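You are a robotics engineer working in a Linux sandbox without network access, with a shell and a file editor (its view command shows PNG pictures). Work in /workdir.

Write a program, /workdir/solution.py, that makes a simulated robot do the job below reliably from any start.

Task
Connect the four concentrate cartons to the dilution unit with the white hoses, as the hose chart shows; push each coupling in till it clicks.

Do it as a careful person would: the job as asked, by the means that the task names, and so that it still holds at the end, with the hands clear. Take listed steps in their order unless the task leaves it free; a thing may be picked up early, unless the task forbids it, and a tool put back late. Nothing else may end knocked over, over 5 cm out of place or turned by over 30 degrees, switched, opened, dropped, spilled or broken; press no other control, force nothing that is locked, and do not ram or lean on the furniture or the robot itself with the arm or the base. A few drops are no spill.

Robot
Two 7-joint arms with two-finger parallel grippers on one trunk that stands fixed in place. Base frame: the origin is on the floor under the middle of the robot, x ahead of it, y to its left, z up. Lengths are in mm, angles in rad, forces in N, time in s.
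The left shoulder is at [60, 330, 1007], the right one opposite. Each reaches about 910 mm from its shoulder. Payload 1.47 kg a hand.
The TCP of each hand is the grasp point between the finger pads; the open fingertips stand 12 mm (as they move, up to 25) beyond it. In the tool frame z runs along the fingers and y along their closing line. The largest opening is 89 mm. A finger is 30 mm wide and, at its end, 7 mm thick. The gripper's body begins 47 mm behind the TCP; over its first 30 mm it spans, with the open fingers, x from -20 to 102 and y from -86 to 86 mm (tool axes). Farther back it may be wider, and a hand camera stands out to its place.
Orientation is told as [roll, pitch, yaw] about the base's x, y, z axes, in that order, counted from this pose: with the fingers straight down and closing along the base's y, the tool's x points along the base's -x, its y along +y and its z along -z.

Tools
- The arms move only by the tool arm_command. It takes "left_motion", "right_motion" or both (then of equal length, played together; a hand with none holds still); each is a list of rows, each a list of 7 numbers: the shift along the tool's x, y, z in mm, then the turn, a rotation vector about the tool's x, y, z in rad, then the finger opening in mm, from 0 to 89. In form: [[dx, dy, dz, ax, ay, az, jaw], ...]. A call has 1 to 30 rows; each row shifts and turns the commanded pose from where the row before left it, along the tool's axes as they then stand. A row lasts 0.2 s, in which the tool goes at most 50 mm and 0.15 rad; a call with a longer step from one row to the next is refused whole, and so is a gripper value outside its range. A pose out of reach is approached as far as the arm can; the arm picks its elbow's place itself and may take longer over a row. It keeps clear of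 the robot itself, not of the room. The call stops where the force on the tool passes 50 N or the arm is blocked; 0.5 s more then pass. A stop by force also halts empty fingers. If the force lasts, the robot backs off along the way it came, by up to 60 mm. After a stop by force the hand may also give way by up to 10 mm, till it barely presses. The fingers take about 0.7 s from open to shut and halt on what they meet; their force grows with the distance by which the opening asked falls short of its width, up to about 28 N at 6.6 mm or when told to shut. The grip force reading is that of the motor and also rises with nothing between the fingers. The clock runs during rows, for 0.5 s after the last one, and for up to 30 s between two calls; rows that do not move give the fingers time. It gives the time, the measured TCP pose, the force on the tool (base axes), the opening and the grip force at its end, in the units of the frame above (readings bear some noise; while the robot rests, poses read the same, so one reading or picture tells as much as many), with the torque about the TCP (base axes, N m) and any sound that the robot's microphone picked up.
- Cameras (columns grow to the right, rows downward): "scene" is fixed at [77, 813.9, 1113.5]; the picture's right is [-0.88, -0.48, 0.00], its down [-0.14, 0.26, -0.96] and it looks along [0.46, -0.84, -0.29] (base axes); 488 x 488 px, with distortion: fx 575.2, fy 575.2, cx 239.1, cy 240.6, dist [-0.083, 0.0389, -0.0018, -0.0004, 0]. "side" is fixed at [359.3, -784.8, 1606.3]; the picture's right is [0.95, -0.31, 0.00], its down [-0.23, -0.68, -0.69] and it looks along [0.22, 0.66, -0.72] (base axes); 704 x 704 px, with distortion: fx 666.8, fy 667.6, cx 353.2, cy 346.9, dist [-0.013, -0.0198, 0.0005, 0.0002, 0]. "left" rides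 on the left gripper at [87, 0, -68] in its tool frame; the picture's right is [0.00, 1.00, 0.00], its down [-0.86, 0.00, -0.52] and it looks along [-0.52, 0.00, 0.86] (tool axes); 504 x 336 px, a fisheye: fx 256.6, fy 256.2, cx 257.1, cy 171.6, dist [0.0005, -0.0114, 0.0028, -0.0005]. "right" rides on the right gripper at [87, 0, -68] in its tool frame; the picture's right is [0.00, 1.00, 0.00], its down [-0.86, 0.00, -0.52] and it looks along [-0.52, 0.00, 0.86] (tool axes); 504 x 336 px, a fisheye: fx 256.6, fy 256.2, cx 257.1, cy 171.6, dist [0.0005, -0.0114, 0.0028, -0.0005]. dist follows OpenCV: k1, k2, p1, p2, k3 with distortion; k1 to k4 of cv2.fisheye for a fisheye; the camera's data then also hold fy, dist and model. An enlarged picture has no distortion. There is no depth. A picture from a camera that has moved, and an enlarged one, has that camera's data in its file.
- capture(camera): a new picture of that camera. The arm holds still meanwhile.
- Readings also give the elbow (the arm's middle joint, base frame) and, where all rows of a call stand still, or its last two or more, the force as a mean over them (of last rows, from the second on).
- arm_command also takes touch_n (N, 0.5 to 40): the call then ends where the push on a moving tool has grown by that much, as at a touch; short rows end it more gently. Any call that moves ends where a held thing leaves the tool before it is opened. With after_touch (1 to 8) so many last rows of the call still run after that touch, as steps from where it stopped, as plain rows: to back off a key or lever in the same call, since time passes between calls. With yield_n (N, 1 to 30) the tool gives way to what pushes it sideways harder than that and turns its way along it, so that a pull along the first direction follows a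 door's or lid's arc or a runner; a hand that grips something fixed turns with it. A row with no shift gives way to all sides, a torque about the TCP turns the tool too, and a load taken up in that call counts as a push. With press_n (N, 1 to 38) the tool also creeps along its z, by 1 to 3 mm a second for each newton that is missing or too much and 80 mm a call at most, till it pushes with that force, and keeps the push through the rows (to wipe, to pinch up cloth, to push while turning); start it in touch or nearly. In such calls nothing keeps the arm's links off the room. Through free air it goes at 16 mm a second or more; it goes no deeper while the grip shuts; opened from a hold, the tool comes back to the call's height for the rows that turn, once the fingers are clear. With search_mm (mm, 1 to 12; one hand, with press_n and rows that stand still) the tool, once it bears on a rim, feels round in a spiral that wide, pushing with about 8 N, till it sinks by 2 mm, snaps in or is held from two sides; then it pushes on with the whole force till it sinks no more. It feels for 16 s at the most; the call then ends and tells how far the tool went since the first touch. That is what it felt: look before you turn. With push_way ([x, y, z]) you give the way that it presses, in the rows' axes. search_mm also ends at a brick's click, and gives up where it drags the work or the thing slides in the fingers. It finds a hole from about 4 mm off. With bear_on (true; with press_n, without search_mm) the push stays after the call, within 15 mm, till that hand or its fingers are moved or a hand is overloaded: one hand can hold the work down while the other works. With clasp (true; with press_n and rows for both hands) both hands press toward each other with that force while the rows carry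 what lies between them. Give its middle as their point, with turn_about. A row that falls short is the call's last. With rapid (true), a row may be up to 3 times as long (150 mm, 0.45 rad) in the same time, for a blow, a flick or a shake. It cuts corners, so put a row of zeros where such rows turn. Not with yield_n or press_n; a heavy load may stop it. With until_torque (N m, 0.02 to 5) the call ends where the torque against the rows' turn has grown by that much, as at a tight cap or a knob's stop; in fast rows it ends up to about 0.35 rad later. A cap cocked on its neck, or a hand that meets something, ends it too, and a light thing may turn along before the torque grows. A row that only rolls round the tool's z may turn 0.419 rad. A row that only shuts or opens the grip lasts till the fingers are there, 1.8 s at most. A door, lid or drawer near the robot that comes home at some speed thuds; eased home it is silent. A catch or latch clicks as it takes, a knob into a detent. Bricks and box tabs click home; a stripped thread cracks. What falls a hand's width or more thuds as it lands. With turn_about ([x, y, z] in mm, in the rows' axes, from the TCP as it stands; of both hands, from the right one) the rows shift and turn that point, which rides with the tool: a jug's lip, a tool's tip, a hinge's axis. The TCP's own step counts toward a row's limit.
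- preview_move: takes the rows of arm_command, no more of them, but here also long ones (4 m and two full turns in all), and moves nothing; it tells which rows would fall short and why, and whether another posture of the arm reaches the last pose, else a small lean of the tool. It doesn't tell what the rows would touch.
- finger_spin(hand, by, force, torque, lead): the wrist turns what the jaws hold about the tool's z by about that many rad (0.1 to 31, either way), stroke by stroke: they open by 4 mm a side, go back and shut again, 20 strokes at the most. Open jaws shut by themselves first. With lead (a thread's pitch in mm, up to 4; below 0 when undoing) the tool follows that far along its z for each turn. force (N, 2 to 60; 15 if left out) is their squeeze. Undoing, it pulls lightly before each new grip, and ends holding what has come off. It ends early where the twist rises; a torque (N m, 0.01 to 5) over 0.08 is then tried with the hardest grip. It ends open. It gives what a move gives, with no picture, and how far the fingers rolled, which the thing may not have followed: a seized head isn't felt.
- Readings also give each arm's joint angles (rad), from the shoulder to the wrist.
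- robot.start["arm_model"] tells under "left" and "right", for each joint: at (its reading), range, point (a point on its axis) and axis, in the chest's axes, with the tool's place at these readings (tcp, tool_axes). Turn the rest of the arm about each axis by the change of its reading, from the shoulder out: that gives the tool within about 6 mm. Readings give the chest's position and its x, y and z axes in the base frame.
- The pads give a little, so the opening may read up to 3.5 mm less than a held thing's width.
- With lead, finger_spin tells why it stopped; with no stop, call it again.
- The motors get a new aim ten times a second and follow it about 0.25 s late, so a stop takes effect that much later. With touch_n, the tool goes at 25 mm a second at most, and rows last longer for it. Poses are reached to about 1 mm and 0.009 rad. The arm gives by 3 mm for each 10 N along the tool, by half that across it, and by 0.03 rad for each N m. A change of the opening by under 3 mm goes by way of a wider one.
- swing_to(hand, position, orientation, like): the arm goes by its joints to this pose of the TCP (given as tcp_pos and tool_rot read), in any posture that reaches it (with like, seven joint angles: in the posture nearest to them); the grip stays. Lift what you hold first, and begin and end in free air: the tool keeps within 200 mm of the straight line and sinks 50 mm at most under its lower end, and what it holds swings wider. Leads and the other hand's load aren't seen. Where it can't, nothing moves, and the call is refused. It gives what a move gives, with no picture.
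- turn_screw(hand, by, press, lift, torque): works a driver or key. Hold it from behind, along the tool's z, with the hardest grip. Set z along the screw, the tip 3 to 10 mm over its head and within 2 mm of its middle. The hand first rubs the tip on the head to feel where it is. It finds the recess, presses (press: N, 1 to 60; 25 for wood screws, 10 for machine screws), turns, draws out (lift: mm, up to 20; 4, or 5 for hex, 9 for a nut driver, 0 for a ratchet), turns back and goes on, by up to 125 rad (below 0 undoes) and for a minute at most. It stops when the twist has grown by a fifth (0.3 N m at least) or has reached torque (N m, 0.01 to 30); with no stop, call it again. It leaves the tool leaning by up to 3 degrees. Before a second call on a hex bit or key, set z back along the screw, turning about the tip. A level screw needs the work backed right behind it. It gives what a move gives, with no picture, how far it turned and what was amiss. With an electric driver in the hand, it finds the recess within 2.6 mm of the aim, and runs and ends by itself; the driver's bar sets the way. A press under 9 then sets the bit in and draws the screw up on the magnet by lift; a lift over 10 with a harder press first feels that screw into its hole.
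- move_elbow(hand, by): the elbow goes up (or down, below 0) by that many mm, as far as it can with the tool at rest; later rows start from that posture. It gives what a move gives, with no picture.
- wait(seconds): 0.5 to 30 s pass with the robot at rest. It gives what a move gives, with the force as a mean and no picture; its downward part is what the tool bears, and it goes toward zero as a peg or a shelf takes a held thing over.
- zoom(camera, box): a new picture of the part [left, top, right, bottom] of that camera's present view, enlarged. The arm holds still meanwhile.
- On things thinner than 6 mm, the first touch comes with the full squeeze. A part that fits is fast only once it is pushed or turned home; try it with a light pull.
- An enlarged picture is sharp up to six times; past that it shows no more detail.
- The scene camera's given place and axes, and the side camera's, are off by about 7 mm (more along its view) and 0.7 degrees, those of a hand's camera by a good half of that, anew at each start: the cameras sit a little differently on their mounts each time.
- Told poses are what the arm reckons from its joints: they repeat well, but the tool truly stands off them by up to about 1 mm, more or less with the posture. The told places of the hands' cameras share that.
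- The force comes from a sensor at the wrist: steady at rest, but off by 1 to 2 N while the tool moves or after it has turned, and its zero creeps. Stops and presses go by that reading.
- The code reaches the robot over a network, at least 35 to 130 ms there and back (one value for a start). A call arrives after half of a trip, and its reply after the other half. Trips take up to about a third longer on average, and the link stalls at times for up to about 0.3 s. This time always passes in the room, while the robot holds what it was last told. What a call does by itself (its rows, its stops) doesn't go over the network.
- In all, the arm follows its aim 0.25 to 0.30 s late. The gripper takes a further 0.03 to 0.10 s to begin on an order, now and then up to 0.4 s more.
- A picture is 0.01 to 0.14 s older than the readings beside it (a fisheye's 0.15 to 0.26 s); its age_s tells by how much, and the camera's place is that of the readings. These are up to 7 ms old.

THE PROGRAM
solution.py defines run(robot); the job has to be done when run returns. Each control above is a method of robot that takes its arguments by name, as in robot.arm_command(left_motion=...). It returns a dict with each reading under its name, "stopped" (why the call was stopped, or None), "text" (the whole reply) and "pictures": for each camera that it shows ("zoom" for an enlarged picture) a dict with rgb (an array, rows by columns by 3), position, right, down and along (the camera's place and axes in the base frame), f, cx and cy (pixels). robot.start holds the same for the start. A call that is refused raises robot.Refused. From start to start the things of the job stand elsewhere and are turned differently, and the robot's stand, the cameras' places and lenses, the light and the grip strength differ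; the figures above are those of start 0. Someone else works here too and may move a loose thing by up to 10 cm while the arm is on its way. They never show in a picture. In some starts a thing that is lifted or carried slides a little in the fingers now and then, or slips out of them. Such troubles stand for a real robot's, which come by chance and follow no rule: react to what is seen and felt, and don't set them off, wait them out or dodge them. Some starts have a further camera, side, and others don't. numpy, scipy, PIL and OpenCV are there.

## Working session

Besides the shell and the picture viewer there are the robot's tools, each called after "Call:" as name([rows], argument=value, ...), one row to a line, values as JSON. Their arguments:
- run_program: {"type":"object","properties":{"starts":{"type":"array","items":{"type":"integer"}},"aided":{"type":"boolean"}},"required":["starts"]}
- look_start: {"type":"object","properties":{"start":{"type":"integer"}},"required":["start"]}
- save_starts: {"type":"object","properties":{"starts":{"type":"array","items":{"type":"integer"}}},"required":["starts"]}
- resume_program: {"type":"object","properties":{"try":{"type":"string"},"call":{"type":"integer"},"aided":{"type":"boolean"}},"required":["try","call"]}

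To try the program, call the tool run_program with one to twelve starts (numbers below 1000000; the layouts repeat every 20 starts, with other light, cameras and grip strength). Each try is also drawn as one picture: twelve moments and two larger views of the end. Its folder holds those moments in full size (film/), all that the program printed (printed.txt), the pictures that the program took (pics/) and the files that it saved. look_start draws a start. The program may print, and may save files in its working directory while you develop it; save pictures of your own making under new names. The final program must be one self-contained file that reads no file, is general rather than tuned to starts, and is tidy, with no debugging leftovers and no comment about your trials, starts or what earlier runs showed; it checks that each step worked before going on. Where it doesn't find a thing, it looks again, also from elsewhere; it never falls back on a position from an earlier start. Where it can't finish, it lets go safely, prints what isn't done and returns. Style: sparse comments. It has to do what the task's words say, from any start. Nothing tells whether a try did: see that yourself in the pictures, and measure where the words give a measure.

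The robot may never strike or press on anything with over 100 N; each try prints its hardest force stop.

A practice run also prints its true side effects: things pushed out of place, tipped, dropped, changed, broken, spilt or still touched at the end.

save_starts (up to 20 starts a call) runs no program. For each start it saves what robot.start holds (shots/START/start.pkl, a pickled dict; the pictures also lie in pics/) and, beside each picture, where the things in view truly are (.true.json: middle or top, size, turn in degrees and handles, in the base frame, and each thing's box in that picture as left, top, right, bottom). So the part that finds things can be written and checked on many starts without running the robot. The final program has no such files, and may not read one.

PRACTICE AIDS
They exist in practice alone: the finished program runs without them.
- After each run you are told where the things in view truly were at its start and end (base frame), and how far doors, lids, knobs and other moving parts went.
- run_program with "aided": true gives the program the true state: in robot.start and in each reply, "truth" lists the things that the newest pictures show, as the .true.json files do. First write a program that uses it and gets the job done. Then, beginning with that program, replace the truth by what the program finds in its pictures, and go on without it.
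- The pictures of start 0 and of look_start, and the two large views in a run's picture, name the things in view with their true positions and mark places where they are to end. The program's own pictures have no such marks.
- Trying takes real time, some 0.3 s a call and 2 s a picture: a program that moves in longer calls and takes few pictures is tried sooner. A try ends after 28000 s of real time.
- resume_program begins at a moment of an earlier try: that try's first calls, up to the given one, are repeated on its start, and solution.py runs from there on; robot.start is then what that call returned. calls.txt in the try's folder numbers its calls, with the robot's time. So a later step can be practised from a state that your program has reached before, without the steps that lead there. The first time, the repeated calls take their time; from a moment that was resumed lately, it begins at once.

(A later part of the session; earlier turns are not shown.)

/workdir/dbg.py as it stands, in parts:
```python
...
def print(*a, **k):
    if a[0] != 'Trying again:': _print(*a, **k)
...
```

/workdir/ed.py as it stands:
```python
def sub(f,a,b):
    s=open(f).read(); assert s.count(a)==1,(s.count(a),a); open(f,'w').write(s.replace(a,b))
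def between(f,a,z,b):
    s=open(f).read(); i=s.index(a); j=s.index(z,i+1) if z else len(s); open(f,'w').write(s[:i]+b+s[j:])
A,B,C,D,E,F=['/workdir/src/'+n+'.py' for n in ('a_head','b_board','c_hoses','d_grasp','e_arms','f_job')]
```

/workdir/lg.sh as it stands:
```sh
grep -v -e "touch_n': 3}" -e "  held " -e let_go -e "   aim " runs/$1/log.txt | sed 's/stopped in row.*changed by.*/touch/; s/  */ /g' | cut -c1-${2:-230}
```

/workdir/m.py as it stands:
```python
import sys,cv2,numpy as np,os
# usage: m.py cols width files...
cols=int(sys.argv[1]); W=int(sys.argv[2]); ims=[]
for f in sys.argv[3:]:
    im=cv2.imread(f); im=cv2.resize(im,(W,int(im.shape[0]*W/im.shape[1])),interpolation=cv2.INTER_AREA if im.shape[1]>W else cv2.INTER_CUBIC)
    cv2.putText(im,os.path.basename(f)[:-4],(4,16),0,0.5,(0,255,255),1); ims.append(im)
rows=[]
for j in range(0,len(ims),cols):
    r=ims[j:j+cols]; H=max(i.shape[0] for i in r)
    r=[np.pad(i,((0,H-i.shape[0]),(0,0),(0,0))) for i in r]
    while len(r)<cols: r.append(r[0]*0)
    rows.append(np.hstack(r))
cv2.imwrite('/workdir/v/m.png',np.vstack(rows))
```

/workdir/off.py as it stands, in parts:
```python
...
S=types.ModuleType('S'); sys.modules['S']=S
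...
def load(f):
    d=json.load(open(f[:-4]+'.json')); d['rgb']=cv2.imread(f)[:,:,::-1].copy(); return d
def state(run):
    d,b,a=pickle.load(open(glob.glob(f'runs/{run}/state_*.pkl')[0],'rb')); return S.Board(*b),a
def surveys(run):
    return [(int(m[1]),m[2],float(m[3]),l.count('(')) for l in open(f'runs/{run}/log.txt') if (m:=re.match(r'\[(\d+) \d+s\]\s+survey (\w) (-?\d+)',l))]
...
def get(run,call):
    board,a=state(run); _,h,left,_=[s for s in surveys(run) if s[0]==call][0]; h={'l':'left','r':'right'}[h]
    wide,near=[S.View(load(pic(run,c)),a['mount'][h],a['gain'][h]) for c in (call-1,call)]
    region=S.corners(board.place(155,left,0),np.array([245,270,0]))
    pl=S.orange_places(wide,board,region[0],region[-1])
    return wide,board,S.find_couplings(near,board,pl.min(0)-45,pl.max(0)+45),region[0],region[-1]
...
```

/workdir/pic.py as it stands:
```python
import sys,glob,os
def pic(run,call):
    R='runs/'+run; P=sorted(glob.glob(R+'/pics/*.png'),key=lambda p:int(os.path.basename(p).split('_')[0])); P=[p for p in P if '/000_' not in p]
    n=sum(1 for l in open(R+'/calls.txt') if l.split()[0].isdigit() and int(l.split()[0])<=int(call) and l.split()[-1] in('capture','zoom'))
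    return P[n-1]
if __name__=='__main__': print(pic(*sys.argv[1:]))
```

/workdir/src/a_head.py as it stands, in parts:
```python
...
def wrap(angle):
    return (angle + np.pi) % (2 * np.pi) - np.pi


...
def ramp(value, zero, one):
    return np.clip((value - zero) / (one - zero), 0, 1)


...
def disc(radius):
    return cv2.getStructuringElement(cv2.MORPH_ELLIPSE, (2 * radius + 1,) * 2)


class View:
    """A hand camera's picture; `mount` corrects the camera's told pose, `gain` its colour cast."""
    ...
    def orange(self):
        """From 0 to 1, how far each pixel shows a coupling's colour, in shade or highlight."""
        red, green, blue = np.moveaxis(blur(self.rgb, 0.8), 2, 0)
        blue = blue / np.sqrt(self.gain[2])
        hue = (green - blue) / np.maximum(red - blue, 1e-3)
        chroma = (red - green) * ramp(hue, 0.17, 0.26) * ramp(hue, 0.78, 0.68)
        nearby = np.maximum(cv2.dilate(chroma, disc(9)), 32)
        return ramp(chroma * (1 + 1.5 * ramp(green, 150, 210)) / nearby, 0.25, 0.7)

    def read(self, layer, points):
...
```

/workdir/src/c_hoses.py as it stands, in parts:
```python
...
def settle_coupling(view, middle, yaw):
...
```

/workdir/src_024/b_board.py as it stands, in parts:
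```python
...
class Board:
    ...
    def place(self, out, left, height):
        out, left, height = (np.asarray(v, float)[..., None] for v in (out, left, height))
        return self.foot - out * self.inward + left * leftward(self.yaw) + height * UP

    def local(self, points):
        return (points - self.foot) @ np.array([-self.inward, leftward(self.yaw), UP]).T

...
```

```bash
cd /workdir && for r in runs/02[4-9]_*; do grep -A4 -E "pick .* ss[1-9]" $r/log.txt | grep -v -e aim -e '^--' -e held -e let_go | sed 's/stopped in row.*//; s/  */ /g' | tr '\n' ' ' | sed 's/\[[0-9]* [0-9]*s\] pick/\n&/g' | sed -E 's/ \[[0-9]+ [0-9]+s\]//g' | sed "s/^/${r#runs/} /" | grep pick| cut -c1-210; done
```

```text
024_start16 [265 451s] pick r (36,208,78° 0.85 ?) 75.5 [6.5 6.5] ss12  cmd r {'touch_n': 3} [ 73.1 152.9 30.6] F [-0.7, -0.5, 1.8] w 18.5  !! pick Trouble('the fingers did not get down to the table') 
024_start20 [186 305s] pick r (47,85,37° 0.81 ?) 55.5 [6.5 6.5] ss4  cmd r {'touch_n': 3} [90.1 51. 24.7] F [-0.4, 0.0, 0.3] w 18.4  
024_start20 [273 450s] pick r (50,149,18° 0.87 ?) 8.0 [6.5 6.5] ss12  cmd r {'touch_n': 3} [ 60.9 143.4 27.8] F [0.0, -0.6, 2.2] w 28.4  ring 0.8 
024_start27 [304 575s] pick r (51,91,-23° 0.86 ?) 13.0 [6.5 6.5] ss10  cmd r {'touch_n': 3} [67.1 99.1 27.6] F [-0.3, 0.2, 1.4] w 28.5  ring 0.9 
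024_start46 [220 311s] pick r (39,-156,-47° 0.91 ?) 75.5 [6.5 6.5] ss6  STEP (5, 7) [5] survey r -98 (38,-158,-46° 0.79 ?) 
026_start44 [12 468s] pick r (49,149,-25° 0.83 ?) 8.0 [6.5 6.5] ss22  STEP (1, 4) [1, 2, 5, 6, 7] survey r 146 (49,148,-25° 0.82 ?) 
026_start44 [22 478s] pick r (49,148,-25° 0.82 ?) 8.0 [6.5 6.5] ss20  STEP (1, 4) [1, 2, 5, 6, 7] survey r 146 
026_start44 [37 492s] pick r (48,148,-23° 0.80 ?) 8.0 [6.5 6.5] ss20  STEP (1, 4) [1, 2, 5, 6, 7] survey r 146 (52,149,164° 0.64 ?) 
026_start44 [52 507s] pick r (49,149,-26° 0.82 ?) 45.5 [-0.6 6.5] ss14  cmd r {'touch_n': 3} [ 91.8 167.7 30.5] F [-0.5, 0.0, 1.5] w 11.6  !! pick Trouble('the fingers did not get down to the table') 
026_start44 [66 524s] pick r (41,187,32° 0.83 ?) 13.0 [0.7 6.5] ss12  cmd r {'touch_n': 3} [ 59.5 181.4 40.7] F [-1.3, 2.4, 1.7] w 21.6  !! pick Trouble('the fingers did not get down to the table') 
026_start44 [83 554s] pick r (40,186,37° 0.84 ?) 85.5 [ 6.5 -1.1] ss12 INW cmd r {'touch_n': 3} [ 90.1 122.4 36.3] F [0.5, 0.1, 2.0] w 11.6  !! pick Trouble('the fingers did not get down to the table') 
026_start44 [99 583s] pick r (41,199,37° 0.83 ?) 32.0 [6.5 6.5] ss12  cmd r {'touch_n': 3} [ 67. 178. 35.6] F [-1.6, 1.5, 1.0] w 19.6  !! pick Trouble('the fingers did not get down to the table') 
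027_start44 [12 468s] pick r (49,149,-26° 0.83 ?) 8.0 [6.5 6.5] ss22  cmd r {'touch_n': 7} [ 60.5 153.3 37.3] F [-2.5, -4.7, 2.3] w 26.4  !! pick Trouble('the fingers did not get down to the table') 
027_start44 [27 486s] pick r (40,145,-20° 0.83 ?) 32.0 [6.5 6.5] ss24  cmd r {'touch_n': 7} [ 69.1 155.1 32.9] F [-0.7, -1.9, 2.9] w 20.0  !! pick Trouble('the fingers did not get down to the table') 
027_start44 [105 591s] pick r (39,148,-25° 0.83 ?) 45.5 [6.5 6.5] ss26  cmd r {'touch_n': 7} [ 80.4 162.7 30.6] F [-0.8, 0.7, 2.1] w 18.4  !! pick Trouble('the fingers did not get down to the table') 
027_start44 [156 690s] pick r (40,197,39° 0.83 ?) 65.5 [6.5 6.5] ss30  cmd r {'touch_n': 7} [ 85.4 151.5 30.2] F [-2.0, 0.6, 2.4] w 18.4  !! pick Trouble('the fingers did not get down to the table') 
027_start44 [194 759s] pick r (46,189,43° 0.87 ?) 13.0 [3.2 6.5] ss14  cmd r {'touch_n': 7} [ 63.4 181.1 34.8] F [-1.6, 2.4, 2.6] w 24.8  !! pick Trouble('the fingers did not get down to the table') 
028_start16 [10 451s] pick r (36,208,78° 0.84 ?) 75.5 [6.5 6.5] ss12  cmd r {'touch_n': 7} [ 73.2 152. 30.2] F [-1.1, -0.9, 1.5] w 18.5  !! pick Trouble('the fingers did not get down to the table') 
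028_start16 [61 522s] pick r (69,79,-24° 0.84 ?) 13.0 [6.5 6.5] ss16  cmd r {'touch_n': 7} [85. 86.2 27. ] F [0.1, -0.2, 0.4] w 28.4  shut 14.7 
029_start32 [282 485s] pick r (40,104,-17° 0.77 ?) 13.0 [6.5 6.5] ss2  cmd r {'touch_n': 7} [ 57.6 108.6 27.5] F [-0.3, -0.1, 0.6] w 28.6  shut 15.0 
029_start32 [406 691s] pick r (51,235,5° 0.87 ?) 8.0 [6.5 6.5] ss2  cmd r {'touch_n': 7} [ 62.9 233. 27.5] F [-0.1, -0.3, 1.1] w 27.5  shut 15.0 
029_start36 [279 504s] pick r (39,171,45° 0.58 ?) 45.5 [6.5 6.5] ss2  cmd r {'touch_n': 7} [ 74.2 141.3 24.9] F [-0.4, 0.1, 0.6] w 18.5  shut 5.2 
029_start36 [300 536s] pick r (63,78,-28° 0.80 ?) 13.0 [6.5 6.5] ss18  cmd r {'touch_n': 7} [78.1 85.7 27.2] F [-0.3, 0.2, 1.2] w 27.9  shut 14.8 
029_start64 [303 481s] pick r (46,137,-37° 0.81 ?) 13.0 [6.5 5.5] ss12  cmd r {'touch_n': 7} [ 59.6 146.9 33.5] F [-1.7, -3.4, 2.3] w 26.0  !! pick Trouble('the fingers did not get down to the table') 
029_start64 [317 497s] pick r (45,134,-43° 0.83 ?) 13.0 [6.5 6.2] ss10  cmd r {'touch_n': 7} [ 56.2 141.8 35. ] F [-0.4, -2.7, 3.2] w 27.6  !! pick Trouble('the fingers did not get down to the table') 
029_start64 [330 512s] pick r (45,133,-41° 0.82 ?) 32.0 [6.5 6.5] ss20  cmd r {'touch_n': 7} [ 69.5 152.6 26.6] F [-1.4, -2.1, 3.6] w 20.0  shut 9.2 
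029_start64 [350 542s] pick r (45,119,-43° 0.83 ?) 55.5 [6.5 6.5] ss18  cmd r {'touch_n': 7} [ 87.5 153.4 25. ] F [-0.1, -0.9, 1.3] w 18.0  shut 4.8 
029_start64 [408 627s] pick r (47,72,-47° 0.87 ?) 13.0 [6.5 6.5] ss24  cmd r {'touch_n': 7} [59.7 83.3 27.1] F [-0.7, 0.4, 0.7] w 28.0  shut 14.8 
029_start66 [151 234s] pick r (40,-100,7° 0.85 ?) 8.0 [6.5 6.5] ss8 INW cmd r {'touch_n': 7} [ 53. -102.8 30. ] F [-2.3, -2.8, 3.8] w 27.9  shut 14.8 
029_start66 [386 619s] pick r (46,159,-30° 0.83 ?) 8.0 [6.5 6.5] ss32  cmd r {'touch_n': 7} [ 58.5 162. 44. ] F [-7.1, -7.2, 2.8] w 26.0  !! pick Trouble('the fingers did not get down to the table') 
029_start66 [402 638s] pick r (54,140,-35° 0.82 ?) 8.0 [6.5 6.4] ss16  cmd r {'touch_n': 7} [ 64.1 146.5 27.7] F [-0.4, 0.1, 0.7] w 27.2  shut 15.2 
```

```bash
cd /workdir && ls runs/029_start30 | grep -v -e sv_ -e state_; grep -l "passed its limit" runs/*/log.txt; grep -h "passed its limit" runs/*/log.txt | cut -c1-200; sed -n 146,152p runs/029_start30/calls.txt; ./lg.sh 029_start42 200 | awk -F'[][ ]' '$2>=150 && $2<=480' | grep -v -e STEP -e shut
```

```text
calls.txt
film
film.png
log.txt
pics
printed.txt
solution.py
runs/017_start22/log.txt
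runs/029_start30/log.txt
[106 169s]     cmd l {'touch_n': 3} [273.7 429.6  24.8] F [0.0, -0.6, 0.3] w 18.8  stopped in row 9 (left hand): the force on the tool passed its limit a
[148 251s]     cmd r {'touch_n': 3} [130.4  51.7  25. ] F [0.0, 0.3, 0.2] w 15.6  stopped in row 11 (right hand): the force on the tool passed its limit
146 249.3 s capture
147 251.4 s arm_command
148 254.2 s arm_command
149 255.2 s arm_command
150 256.4 s arm_command
151 259.7 s arm_command
152 260.9 s arm_command
[157 248s] survey l 440 (138,438,-13° 0.57 L) (141,460,16° 0.57 R) (64,485,2° 0.67 R) (67,524,2° 0.71 L) (105,562,11° 0.71 R) (112,599,11° 0.70 L)
[157 248s] shift [(30, 14.0)]
[159 253s] pick r (141,460,16° 0.57 R) 95.5 [6.5 3.9] ss0 
[177 282s] survey r 119 (85,27,-15° 0.75 L) (84,48,9° 0.71 R)
[177 282s] shift [(140, 14.0)]
[178 282s] pick r (85,27,-15° 0.75 L) 105.5 [4.2 6.5] ss0 
[195 306s] survey r 120 (87,156,10° 0.75 L) (101,175,34° 0.69 R)
[195 306s] shift [(30, 14.0)]
[196 306s] pick r (101,175,34° 0.69 R) 105.5 [6.5 3.7] ss0 
[213 332s] survey r 120 (82,32,-10° 0.84 L) (88,54,11° 0.80 R)
[213 332s] shift [(60, 355.0)]
[214 332s] pick r (82,32,-10° 0.84 L) 135.5 [6.5 6.5] ss0 
[233 363s] survey r 150 (91,75,23° 0.72 R) (92,94,14° 0.70 L)
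[233 363s] shift [(30, 14.0)]
[234 363s] pick r (91,75,23° 0.72 R) 32.0 [6.5 2.9] ss0 
[253 390s] survey r 120 (84,36,5° 0.76 ?)
[253 390s] shift [(60, 355.0)]
[254 390s] pick r (84,36,5° 0.76 ?) 135.5 [6.5 6.5] ss0 
[272 419s] survey r 151 (85,62,0° 0.80 R) (84,82,-9° 0.78 L)
[272 419s] shift [(30, 14.0)]
[273 419s] pick r (85,62,0° 0.80 R) 55.5 [6.5 6.5] ss0 
[290 443s] survey r 120 (86,35,3° 0.71 ?)
[290 443s] shift [(60, 355.0)]
[291 443s] pick r (86,35,3° 0.71 ?) 155.5 [6.5 6.5] ss0 
[309 472s] survey r 150 (87,66,-0° 0.74 R) (88,85,-7° 0.73 L)
[309 472s] shift [(30, 14.0)]
[310 472s] pick r (87,66,-0° 0.74 R) 75.5 [6.5 6.5] ss0 
[327 496s] survey r 120 (85,37,6° 0.75 ?)
[327 496s] shift [(60, 355.0)]
[328 496s] pick r (85,37,6° 0.75 ?) 115.5 [6.5 6.5] ss0 
[346 524s] survey r 150 (87,76,7° 0.79 R) (87,95,-0° 0.74 L)
[346 524s] shift [(60, 355.0)]
[347 524s] pick r (87,95,-0° 0.74 L) 135.5 [6.5 6.5] ss0 
[365 553s] survey r 150 (89,81,5° 0.72 L) (97,98,14° 0.71 R)
[365 553s] shift [(30, 14.0)]
[366 553s] pick r (97,98,14° 0.71 R) 32.0 [-0.7 6.5] ss0 
[371 563s] !! pick Trouble('the fingers did not get down to the table')
[378 569s] survey r 150 (89,80,1° 0.82 ?)
[378 569s] shift [(60, 355.0)]
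[379 569s] pick r (89,80,1° 0.82 ?) 155.5 [6.5 6.5] ss0 
[384 578s] !! pick Trouble('the fingers did not get down to the table')
[391 584s] survey r 150 (94,89,-2° 0.77 L) (102,111,20° 0.75 R)
[391 584s] shift [(30, 14.0)]
[392 584s] pick r (102,111,20° 0.75 R) 115.5 [6.5 4. ] ss0 
[409 609s] survey r 120 (84,35,-11° 0.83 L) (90,60,14° 0.79 R)
[409 609s] shift [(30, 14.0)]
[410 609s] pick r (90,60,14° 0.79 R) 175.5 [6.5 6.5] ss0 
[427 632s] survey r 120 (90,38,-13° 0.75 L) (87,58,7° 0.74 R)
[427 632s] shift [(60, 355.0)]
[428 632s] pick r (90,38,-13° 0.75 L) 175.5 [6.5 6.5] ss0 
[446 662s] survey r 149 (85,63,15° 0.80 R) (92,103,13° 0.80 L)
[446 662s] shift [(30, 14.0)]
[447 662s] pick r (85,63,15° 0.80 R) 8.0 [6.5 6.5] ss0 
[465 687s] survey r 119 (87,32,7° 0.77 R) (104,104,20° 0.76 L)
[466 687s] plug 2
[466 687s] pick r (104,104,20° 0.76 L) 8.0 [6.5 6.5] ss0 
[476 704s] ring -0.0
[476 704s] pitch 0.03
[479 708s] touching [37.9 78. 76.1]
[480 708s] cmd r {'touch_n': 5} [31.8 77.9 75.6] F [2.5, 0.6, -1.0] w 14.9 touch
```

```bash
cd /workdir && R=029_start42; python m.py 4 400 $(for c in 157 177 195 213 233 253 272 290 346 365 409 427; do python pic.py $R $c; done)
```

```text
(no output)
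```

View /workdir/v/m.png

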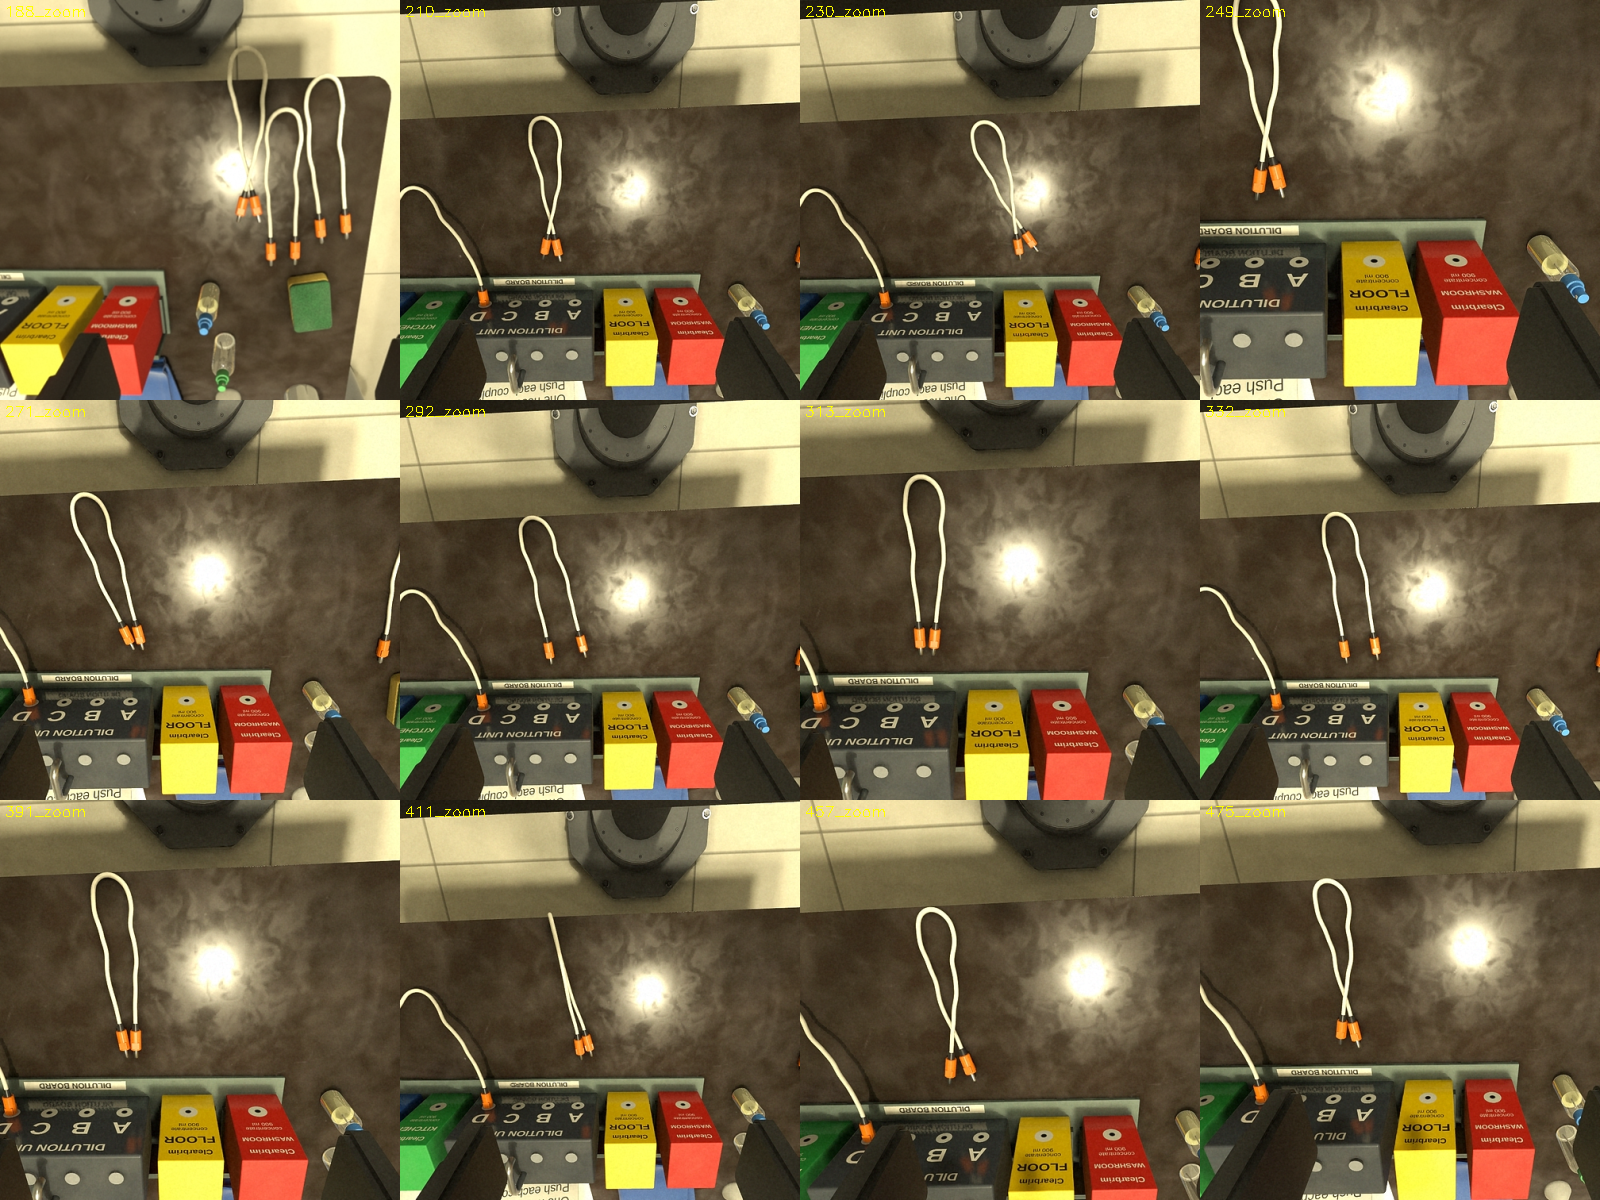

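```bash
cd /workdir && cat off.py; R=029_start42; for c in 253 290 327; do python pic.py $R $c; done; python - <<'E'
import cv2,numpy as np
from pic import pic
T=[]
for c in (253,290,327):
    im=cv2.imread(pic('029_start42',c)); print(im.shape); h=im.shape[0]
    T.append(cv2.resize(im[int(.53*h):int(.70*h),int(.32*h):int(.52*h)],None,fx=4,fy=4,interpolation=cv2.INTER_CUBIC))
cv2.imwrite('v/m.png',np.hstack([t[:min(x.shape[0] for x in T)] for t in T]))
E
```

```text
# offline replay of surveys
import glob,re,pickle,json,cv2,numpy as np,time,sys,types
from pic import pic
S=types.ModuleType('S'); sys.modules['S']=S
exec(''.join(open(f).read() for f in sorted(glob.glob('/workdir/src/*.py'))),S.__dict__)
def load(f):
    d=json.load(open(f[:-4]+'.json')); d['rgb']=cv2.imread(f)[:,:,::-1].copy(); return d
def state(run):
    d,b,a=pickle.load(open(glob.glob(f'runs/{run}/state_*.pkl')[0],'rb')); return S.Board(*b),a
def surveys(run):
    return [(int(m[1]),m[2],float(m[3]),l.count('(')) for l in open(f'runs/{run}/log.txt') if (m:=re.match(r'\[(\d+) \d+s\]\s+survey (\w) (-?\d+)',l))]
def draw(view,board,C,low,high):
    im = view.sample(S.level_grid(low, high, board.table + 4, 1.)[:490, :540]).clip(0, 255).astype(np.uint8)
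    for k, c in enumerate(C):
        col = [(255,0,0),(0,255,0),(0,128,255),(255,0,255),(0,255,255),(255,255,0),(0,0,255),(128,0,255)][min(k, C.index(c.mate)) % 8] if c.mate in C else (0, 0, 0)
        for p in c.leg: cv2.circle(im, tuple(int(round(x)) for x in (p - low)[1::-1]), 1, col, -1)
        cv2.line(im, *[tuple(int(round(x)) for x in (p - low)[1::-1]) for p in c.along([-15, 25])], (0, 0, 255) if c.is_right else (255, 255, 255), 1)
    return im[::-1, ::-1, ::-1].copy()
def get(run,call):
    board,a=state(run); _,h,left,_=[s for s in surveys(run) if s[0]==call][0]; h={'l':'left','r':'right'}[h]
    wide,near=[S.View(load(pic(run,c)),a['mount'][h],a['gain'][h]) for c in (call-1,call)]
    region=S.corners(board.place(155,left,0),np.array([245,270,0]))
    pl=S.orange_places(wide,board,region[0],region[-1])
    return wide,board,S.find_couplings(near,board,pl.min(0)-45,pl.max(0)+45),region[0],region[-1]
if __name__=='__main__':
    ims=[]
    for s in sys.argv[1:]:
        run,call=s.split(':'); a=get(run,int(call)); t=time.time(); S.trace_hoses(*a); print(s,round(time.time()-t,1))
        im=draw(*a)[70:440]; cv2.putText(im,s,(3,14),0,.5,(0,255,255)); ims.append(im)
    while len(ims)%3: ims.append(ims[0]*0)
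    cv2.imwrite('v/m.png',np.vstack([np.hstack(ims[i:i+3]) for i in range(0,len(ims),3)]))
runs/029_start42/pics/292_zoom.png
runs/029_start42/pics/332_zoom.png
runs/029_start42/pics/371_zoom.png
(504, 504, 3)
(504, 504, 3)
(504, 504, 3)
```

View /workdir/v/m.png

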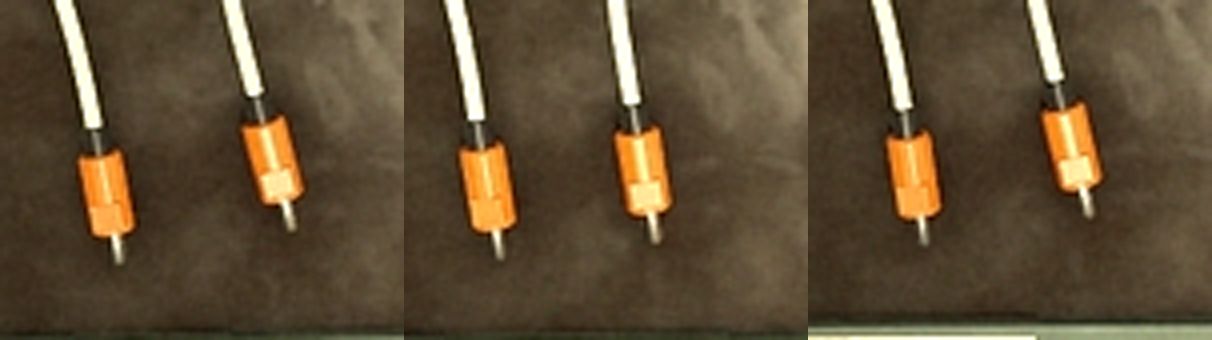

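```bash
cd /workdir && cat > t1.py <<'E'
from off import *
T=[]
for call in (253,290,327):
    run='029_start42'
    board,a=state(run); h='right'
    near=S.View(load(pic(run,call)),a['mount'][h],a['gain'][h]); print(a['gain'][h])
    H=504; sl=np.s_[int(.53*H):int(.70*H),int(.32*H):int(.52*H)]
    T.append(cv2.resize((near.orange[sl]*255).astype(np.uint8),None,fx=4,fy=4))
    for s in (36,83):
        c=max((S.settle_coupling(near,board.place(o,l,7.5),board.yaw+y) for o in range(80,102,4) for l in range(s-8,s+9,4) for y in (0,.2)),key=lambda c:c.score)
        print(call,board.local(c.middle).round(),c.score)
    if call==253:
        np.set_printoptions(linewidth=250)
        print(near.picture['rgb'][sl][46,62:78].T, near.picture['rgb'][sl][35,60:76].T)
cv2.imwrite('v/m.png',np.hstack(T))
E
python t1.py
```

```text
[1.        1.0600945 1.4180664]
253 [85. 36.  8.] 0.7623438
253 [96. 92.  7.] 0.527289
[[ 61  65 122 214 255 255 255 252 255 255 255 251 220 150  72  69]
 [ 41  29  61 143 230 232 233 228 231 230 240 179 133  82  33  49]
 [ 22   3  14  75 156 159 163 159 160 157 164  95  52  29   5  30]] [[ 69 146 234 246 239 247 255 255 235 246 255 242 176  73  71  64]
 [ 33  78 131 136 139 174 234 238 172 159 157 143 102  31  50  49]
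 [  0  17  36  22  31  82 156 162  82  57  53  50  38   0  30  32]]
[1.        1.0600945 1.4180664]
290 [86. 37.  7.] 0.7149644
290 [92. 87.  7.] 0.49084944
[1.        1.0600945 1.4180664]
327 [85. 37.  8.] 0.75525606
327 [97. 89.  8.] 0.5153568
```

View /workdir/v/m.png

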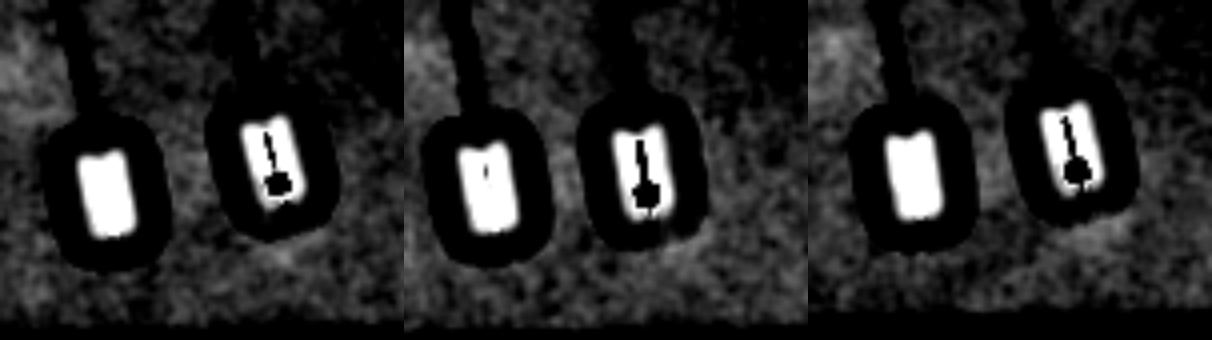

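```bash
cd /workdir && ./lg.sh 029_start32 200 | awk -F'[][ ]' '$2>=195 && $2<=250 || $2>=295 && $2<=385' | grep -v -e STEP -e shut; R=029_start32; python m.py 4 400 $(for c in 200 228 233 238 312 330 348 366; do python pic.py $R $c; done)
```

```text
[196 340s] ring 0.5
[196 340s] pitch 0.16
[197 342s] touching [ 35.7 -165.5 75.2]
[198 342s] cmd r {'touch_n': 5} [ 30.9 -165.8 75.8] F [3.0, -0.3, -1.0] w 15.3 touch
[199 344s] cmd r {'press_n': 26, 'search_mm': 7} [ 19.8 -164.8 76.2] F [-1.8, -0.9, 1.0] w 15.0 snap stopped in row 6 (right hand): it sank and bears again, or is held fro
[208 369s] survey l 440 (169,498,21° 0.85 ?) (98,551,-15° 0.86 R) (89,589,-15° 0.87 L)
[208 369s] shift [(118, 355.0)]
[209 369s] pick l (98,551,-15° 0.86 R) 135.5 [6.5 6.5] ss0 
[228 405s] survey l 381 (89,295,15° 0.83 ?) (169,497,20° 0.88 ?)
[228 405s] shift [(148, 355.0)]
[228 405s] !! shift Trouble('no hand can take hold of the hose')
[233 409s] survey l 381 (89,295,15° 0.81 ?) (150,417,4° 0.87 R) (170,497,20° 0.88 L)
[233 409s] shift [(148, 355.0)]
[233 409s] !! shift Trouble('no hand can take hold of the hose')
[238 414s] survey l 381 (89,295,15° 0.83 R) (88,313,6° 0.78 L) (149,417,6° 0.81 R) (169,497,21° 0.85 L)
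[238 414s] shift [(118, 14.0)]
[241 419s] pick r (89,295,15° 0.83 R) 45.5 [6.5 4.4] ss0 
[295 505s] cmd r {'press_n': 26, 'search_mm': 7} [ 24.9 -26.5 77.3] F [-0.5, 0.2, -0.2] w 15.0 snap stopped in row 6 (right hand): it sank and bears again, or is held fro
[303 524s] survey l 440 (149,417,7° 0.88 ?)
[303 524s] shift [(244, 355.0)]
[304 524s] pick l (149,417,7° 0.88 ?) 135.5 [6.5 6.5] ss0 
[322 554s] survey l 334 (98,251,4° 0.78 L) (95,270,19° 0.81 R)
[322 554s] shift [(244, 355.0)]
[323 554s] pick l (98,251,4° 0.78 L) 135.5 [3.4 6.5] ss0 
[341 586s] survey l 334 (89,247,3° 0.78 L) (89,265,17° 0.79 R)
[341 586s] shift [(244, 355.0)]
[342 586s] pick l (89,247,3° 0.78 L) 155.5 [2.9 6.5] ss0 
[360 616s] survey l 334 (84,250,12° 0.76 R) (87,266,9° 0.76 L)
[360 616s] shift [(214, 14.0)]
[362 620s] pick r (84,250,12° 0.76 R) 55.5 [6.5 3. ] ss0 
[380 647s] survey l 304 (86,219,6° 0.85 R) (95,269,12° 0.84 L)
[382 651s] plug 0
[382 651s] pick r (95,269,12° 0.84 L) 8.0 [6.5 6.5] ss0 
```

View /workdir/v/m.png

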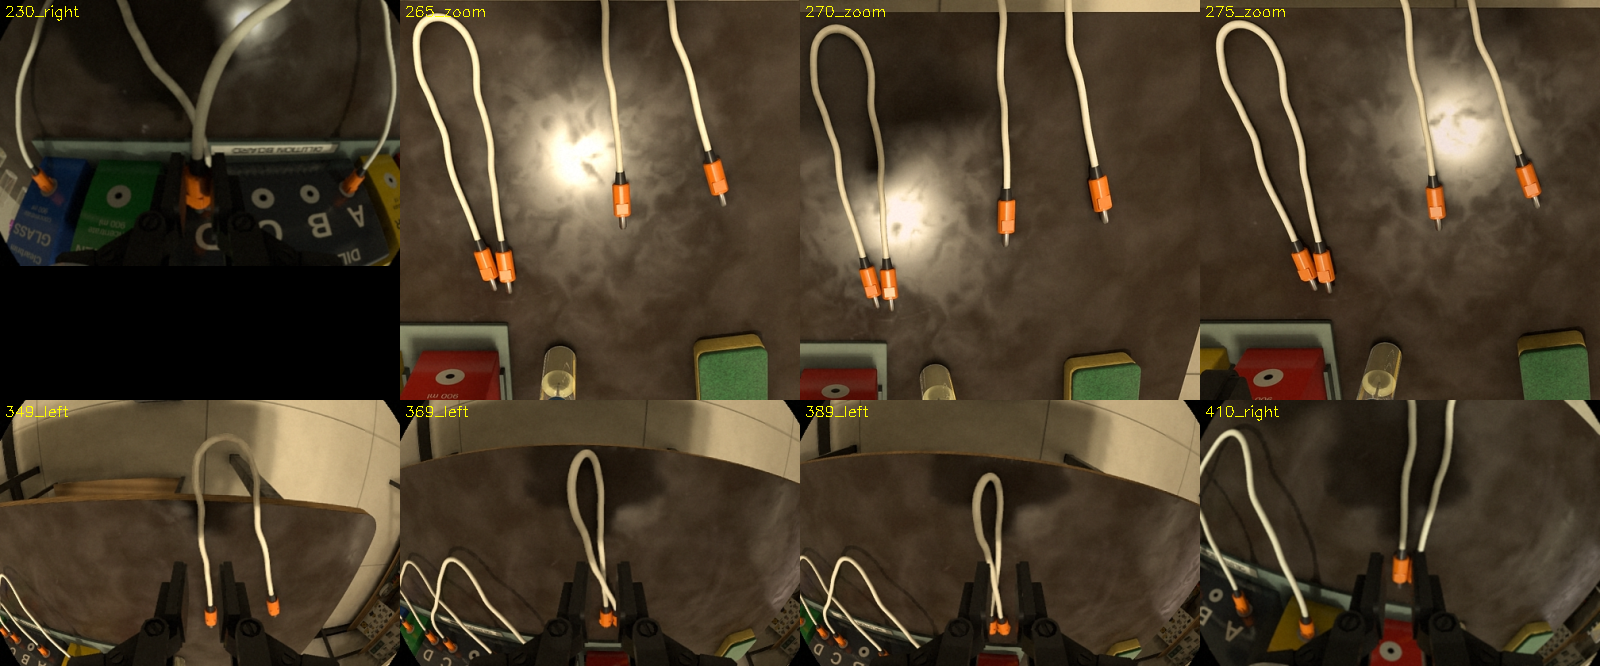

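```bash
cd /workdir && cat > t1.py <<'E'
from off import *
T=[]
for s in sys.argv[1:]:
    run,call=s.split(':'); call=int(call)
    board,a=state(run); h={'l':'left','r':'right'}[[s for s in surveys(run) if s[0]==call][0][1]]
    for c in (call-1,call):
        v=S.View(load(pic(run,c)),a['mount'][h],a['gain'][h]); print(a['gain'][h])
        im=np.vstack([v.picture['rgb'][:,:,::-1],np.repeat((v.orange*255).astype(np.uint8)[...,None],3,2)])
        T.append(cv2.resize(im,(400,800)))
cv2.imwrite('v/m.png',np.hstack(T))
E
python t1.py 029_start32:228 029_start32:303
```

```text
[1.        1.1888324 1.6376657]
[1.        1.1888324 1.6376657]
[1.        1.1888324 1.6376657]
[1.        1.1888324 1.6376657]
```

View /workdir/v/m.png

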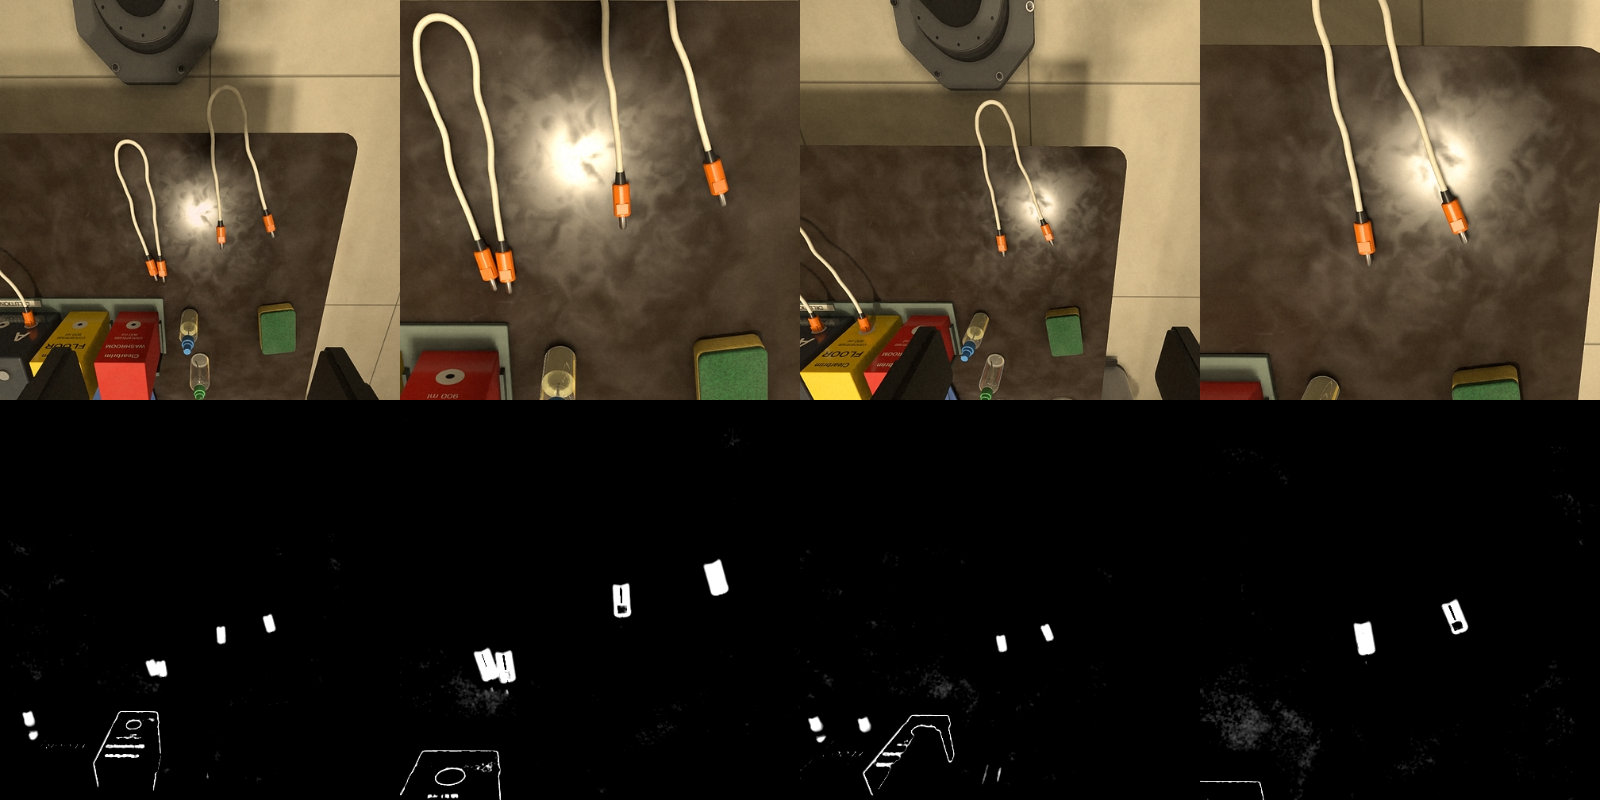

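```bash
cd /workdir && cp -r src src_029 && nproc && cat > reg.py <<'E'
from off import *
from multiprocessing import Pool
def one(a):
    run,call=a
    try: wide,board,C,lo,hi=get(run,call)
    except Exception as e: return a,None
    return a,[(*board.local(c.middle)[:2].round(1),round(float(np.degrees(S.wrap(c.yaw-board.yaw)))),round(float(c.score),2)) for c in C]
if __name__=='__main__':
    jobs=[(r[5:],s[0]) for r in sorted(glob.glob('runs/0[12][479]_*')) if r[5:8] in('017','024','029') for s in surveys(r[5:]) if s[3]]
    cv2.setNumThreads(1)
    with Pool(4) as p: R=dict(p.map(one,jobs,8))
    pickle.dump(R,open(sys.argv[1],'wb')); print(len(R),sum(len(v) for v in R.values() if v))
E
export OMP_NUM_THREADS=1 OPENBLAS_NUM_THREADS=1; time python reg.py old.pkl
python - <<'E'
from ed import *
sub(A,'''        return ramp(chroma * (1 + 1.5 * ramp(green, 150, 210)) / nearby, 0.25, 0.7)
''','''        share = ramp(chroma * (1 + 1.5 * ramp(green, 150, 210)) / nearby, 0.25, 0.7)
        return np.where(red > 225, cv2.morphologyEx(share, cv2.MORPH_CLOSE, disc(7)), share)
''')
E
time python reg.py new.pkl
cat > cmp.py <<'E'
import pickle,sys,numpy as np
a,b=[pickle.load(open(f,'rb')) for f in sys.argv[1:3]]
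for k in a:
    x,y=a[k] or [],b[k] or []
    m=lambda p,Q:any(np.hypot(p[0]-q[0],p[1]-q[1])<3 and abs(p[2]-q[2])<12 for q in Q)
    lost=[tuple(map(float,p)) for p in x if not m(p,y)]; new=[tuple(map(float,p)) for p in y if not m(p,x)]
    if lost or new: print(k,'lost',lost,'new',new)
E
python cmp.py old.pkl new.pkl
```

```text
2
795 1756
795 1769
('017_start33', 36) lost [] new [(127.0, 375.8, 28.0, 0.81), (126.6, 435.9, -17.0, 0.65)]
('029_start32', 208) lost [] new [(149.1, 417.8, 8.0, 0.73)]
('029_start32', 228) lost [] new [(87.8, 312.7, 6.0, 0.79), (149.3, 417.1, 5.0, 0.76)]
('029_start32', 233) lost [] new [(87.9, 312.8, 10.0, 0.69)]
('029_start32', 303) lost [] new [(168.8, 497.7, 24.0, 0.77)]
('029_start42', 67) lost [] new [(168.6, 55.4, 59.0, 0.72)]
('029_start42', 253) lost [] new [(95.7, 94.3, 12.0, 0.74)]
('029_start42', 290) lost [] new [(91.2, 88.9, 7.0, 0.72)]
('029_start42', 327) lost [] new [(95.4, 91.7, 11.0, 0.74)]
('029_start42', 378) lost [] new [(97.3, 98.4, 14.0, 0.79)]
('029_start42', 530) lost [] new [(165.3, 299.4, 56.0, 0.7)]
('029_start42', 552) lost [(90.3, 173.9, 4.0, 0.57)] new [(90.8, 178.5, 12.0, 0.71)]
real	2m48.808s
user	5m7.059s
sys	0m8.537s

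real	2m50.793s
user	5m17.620s
sys	0m7.718s
```

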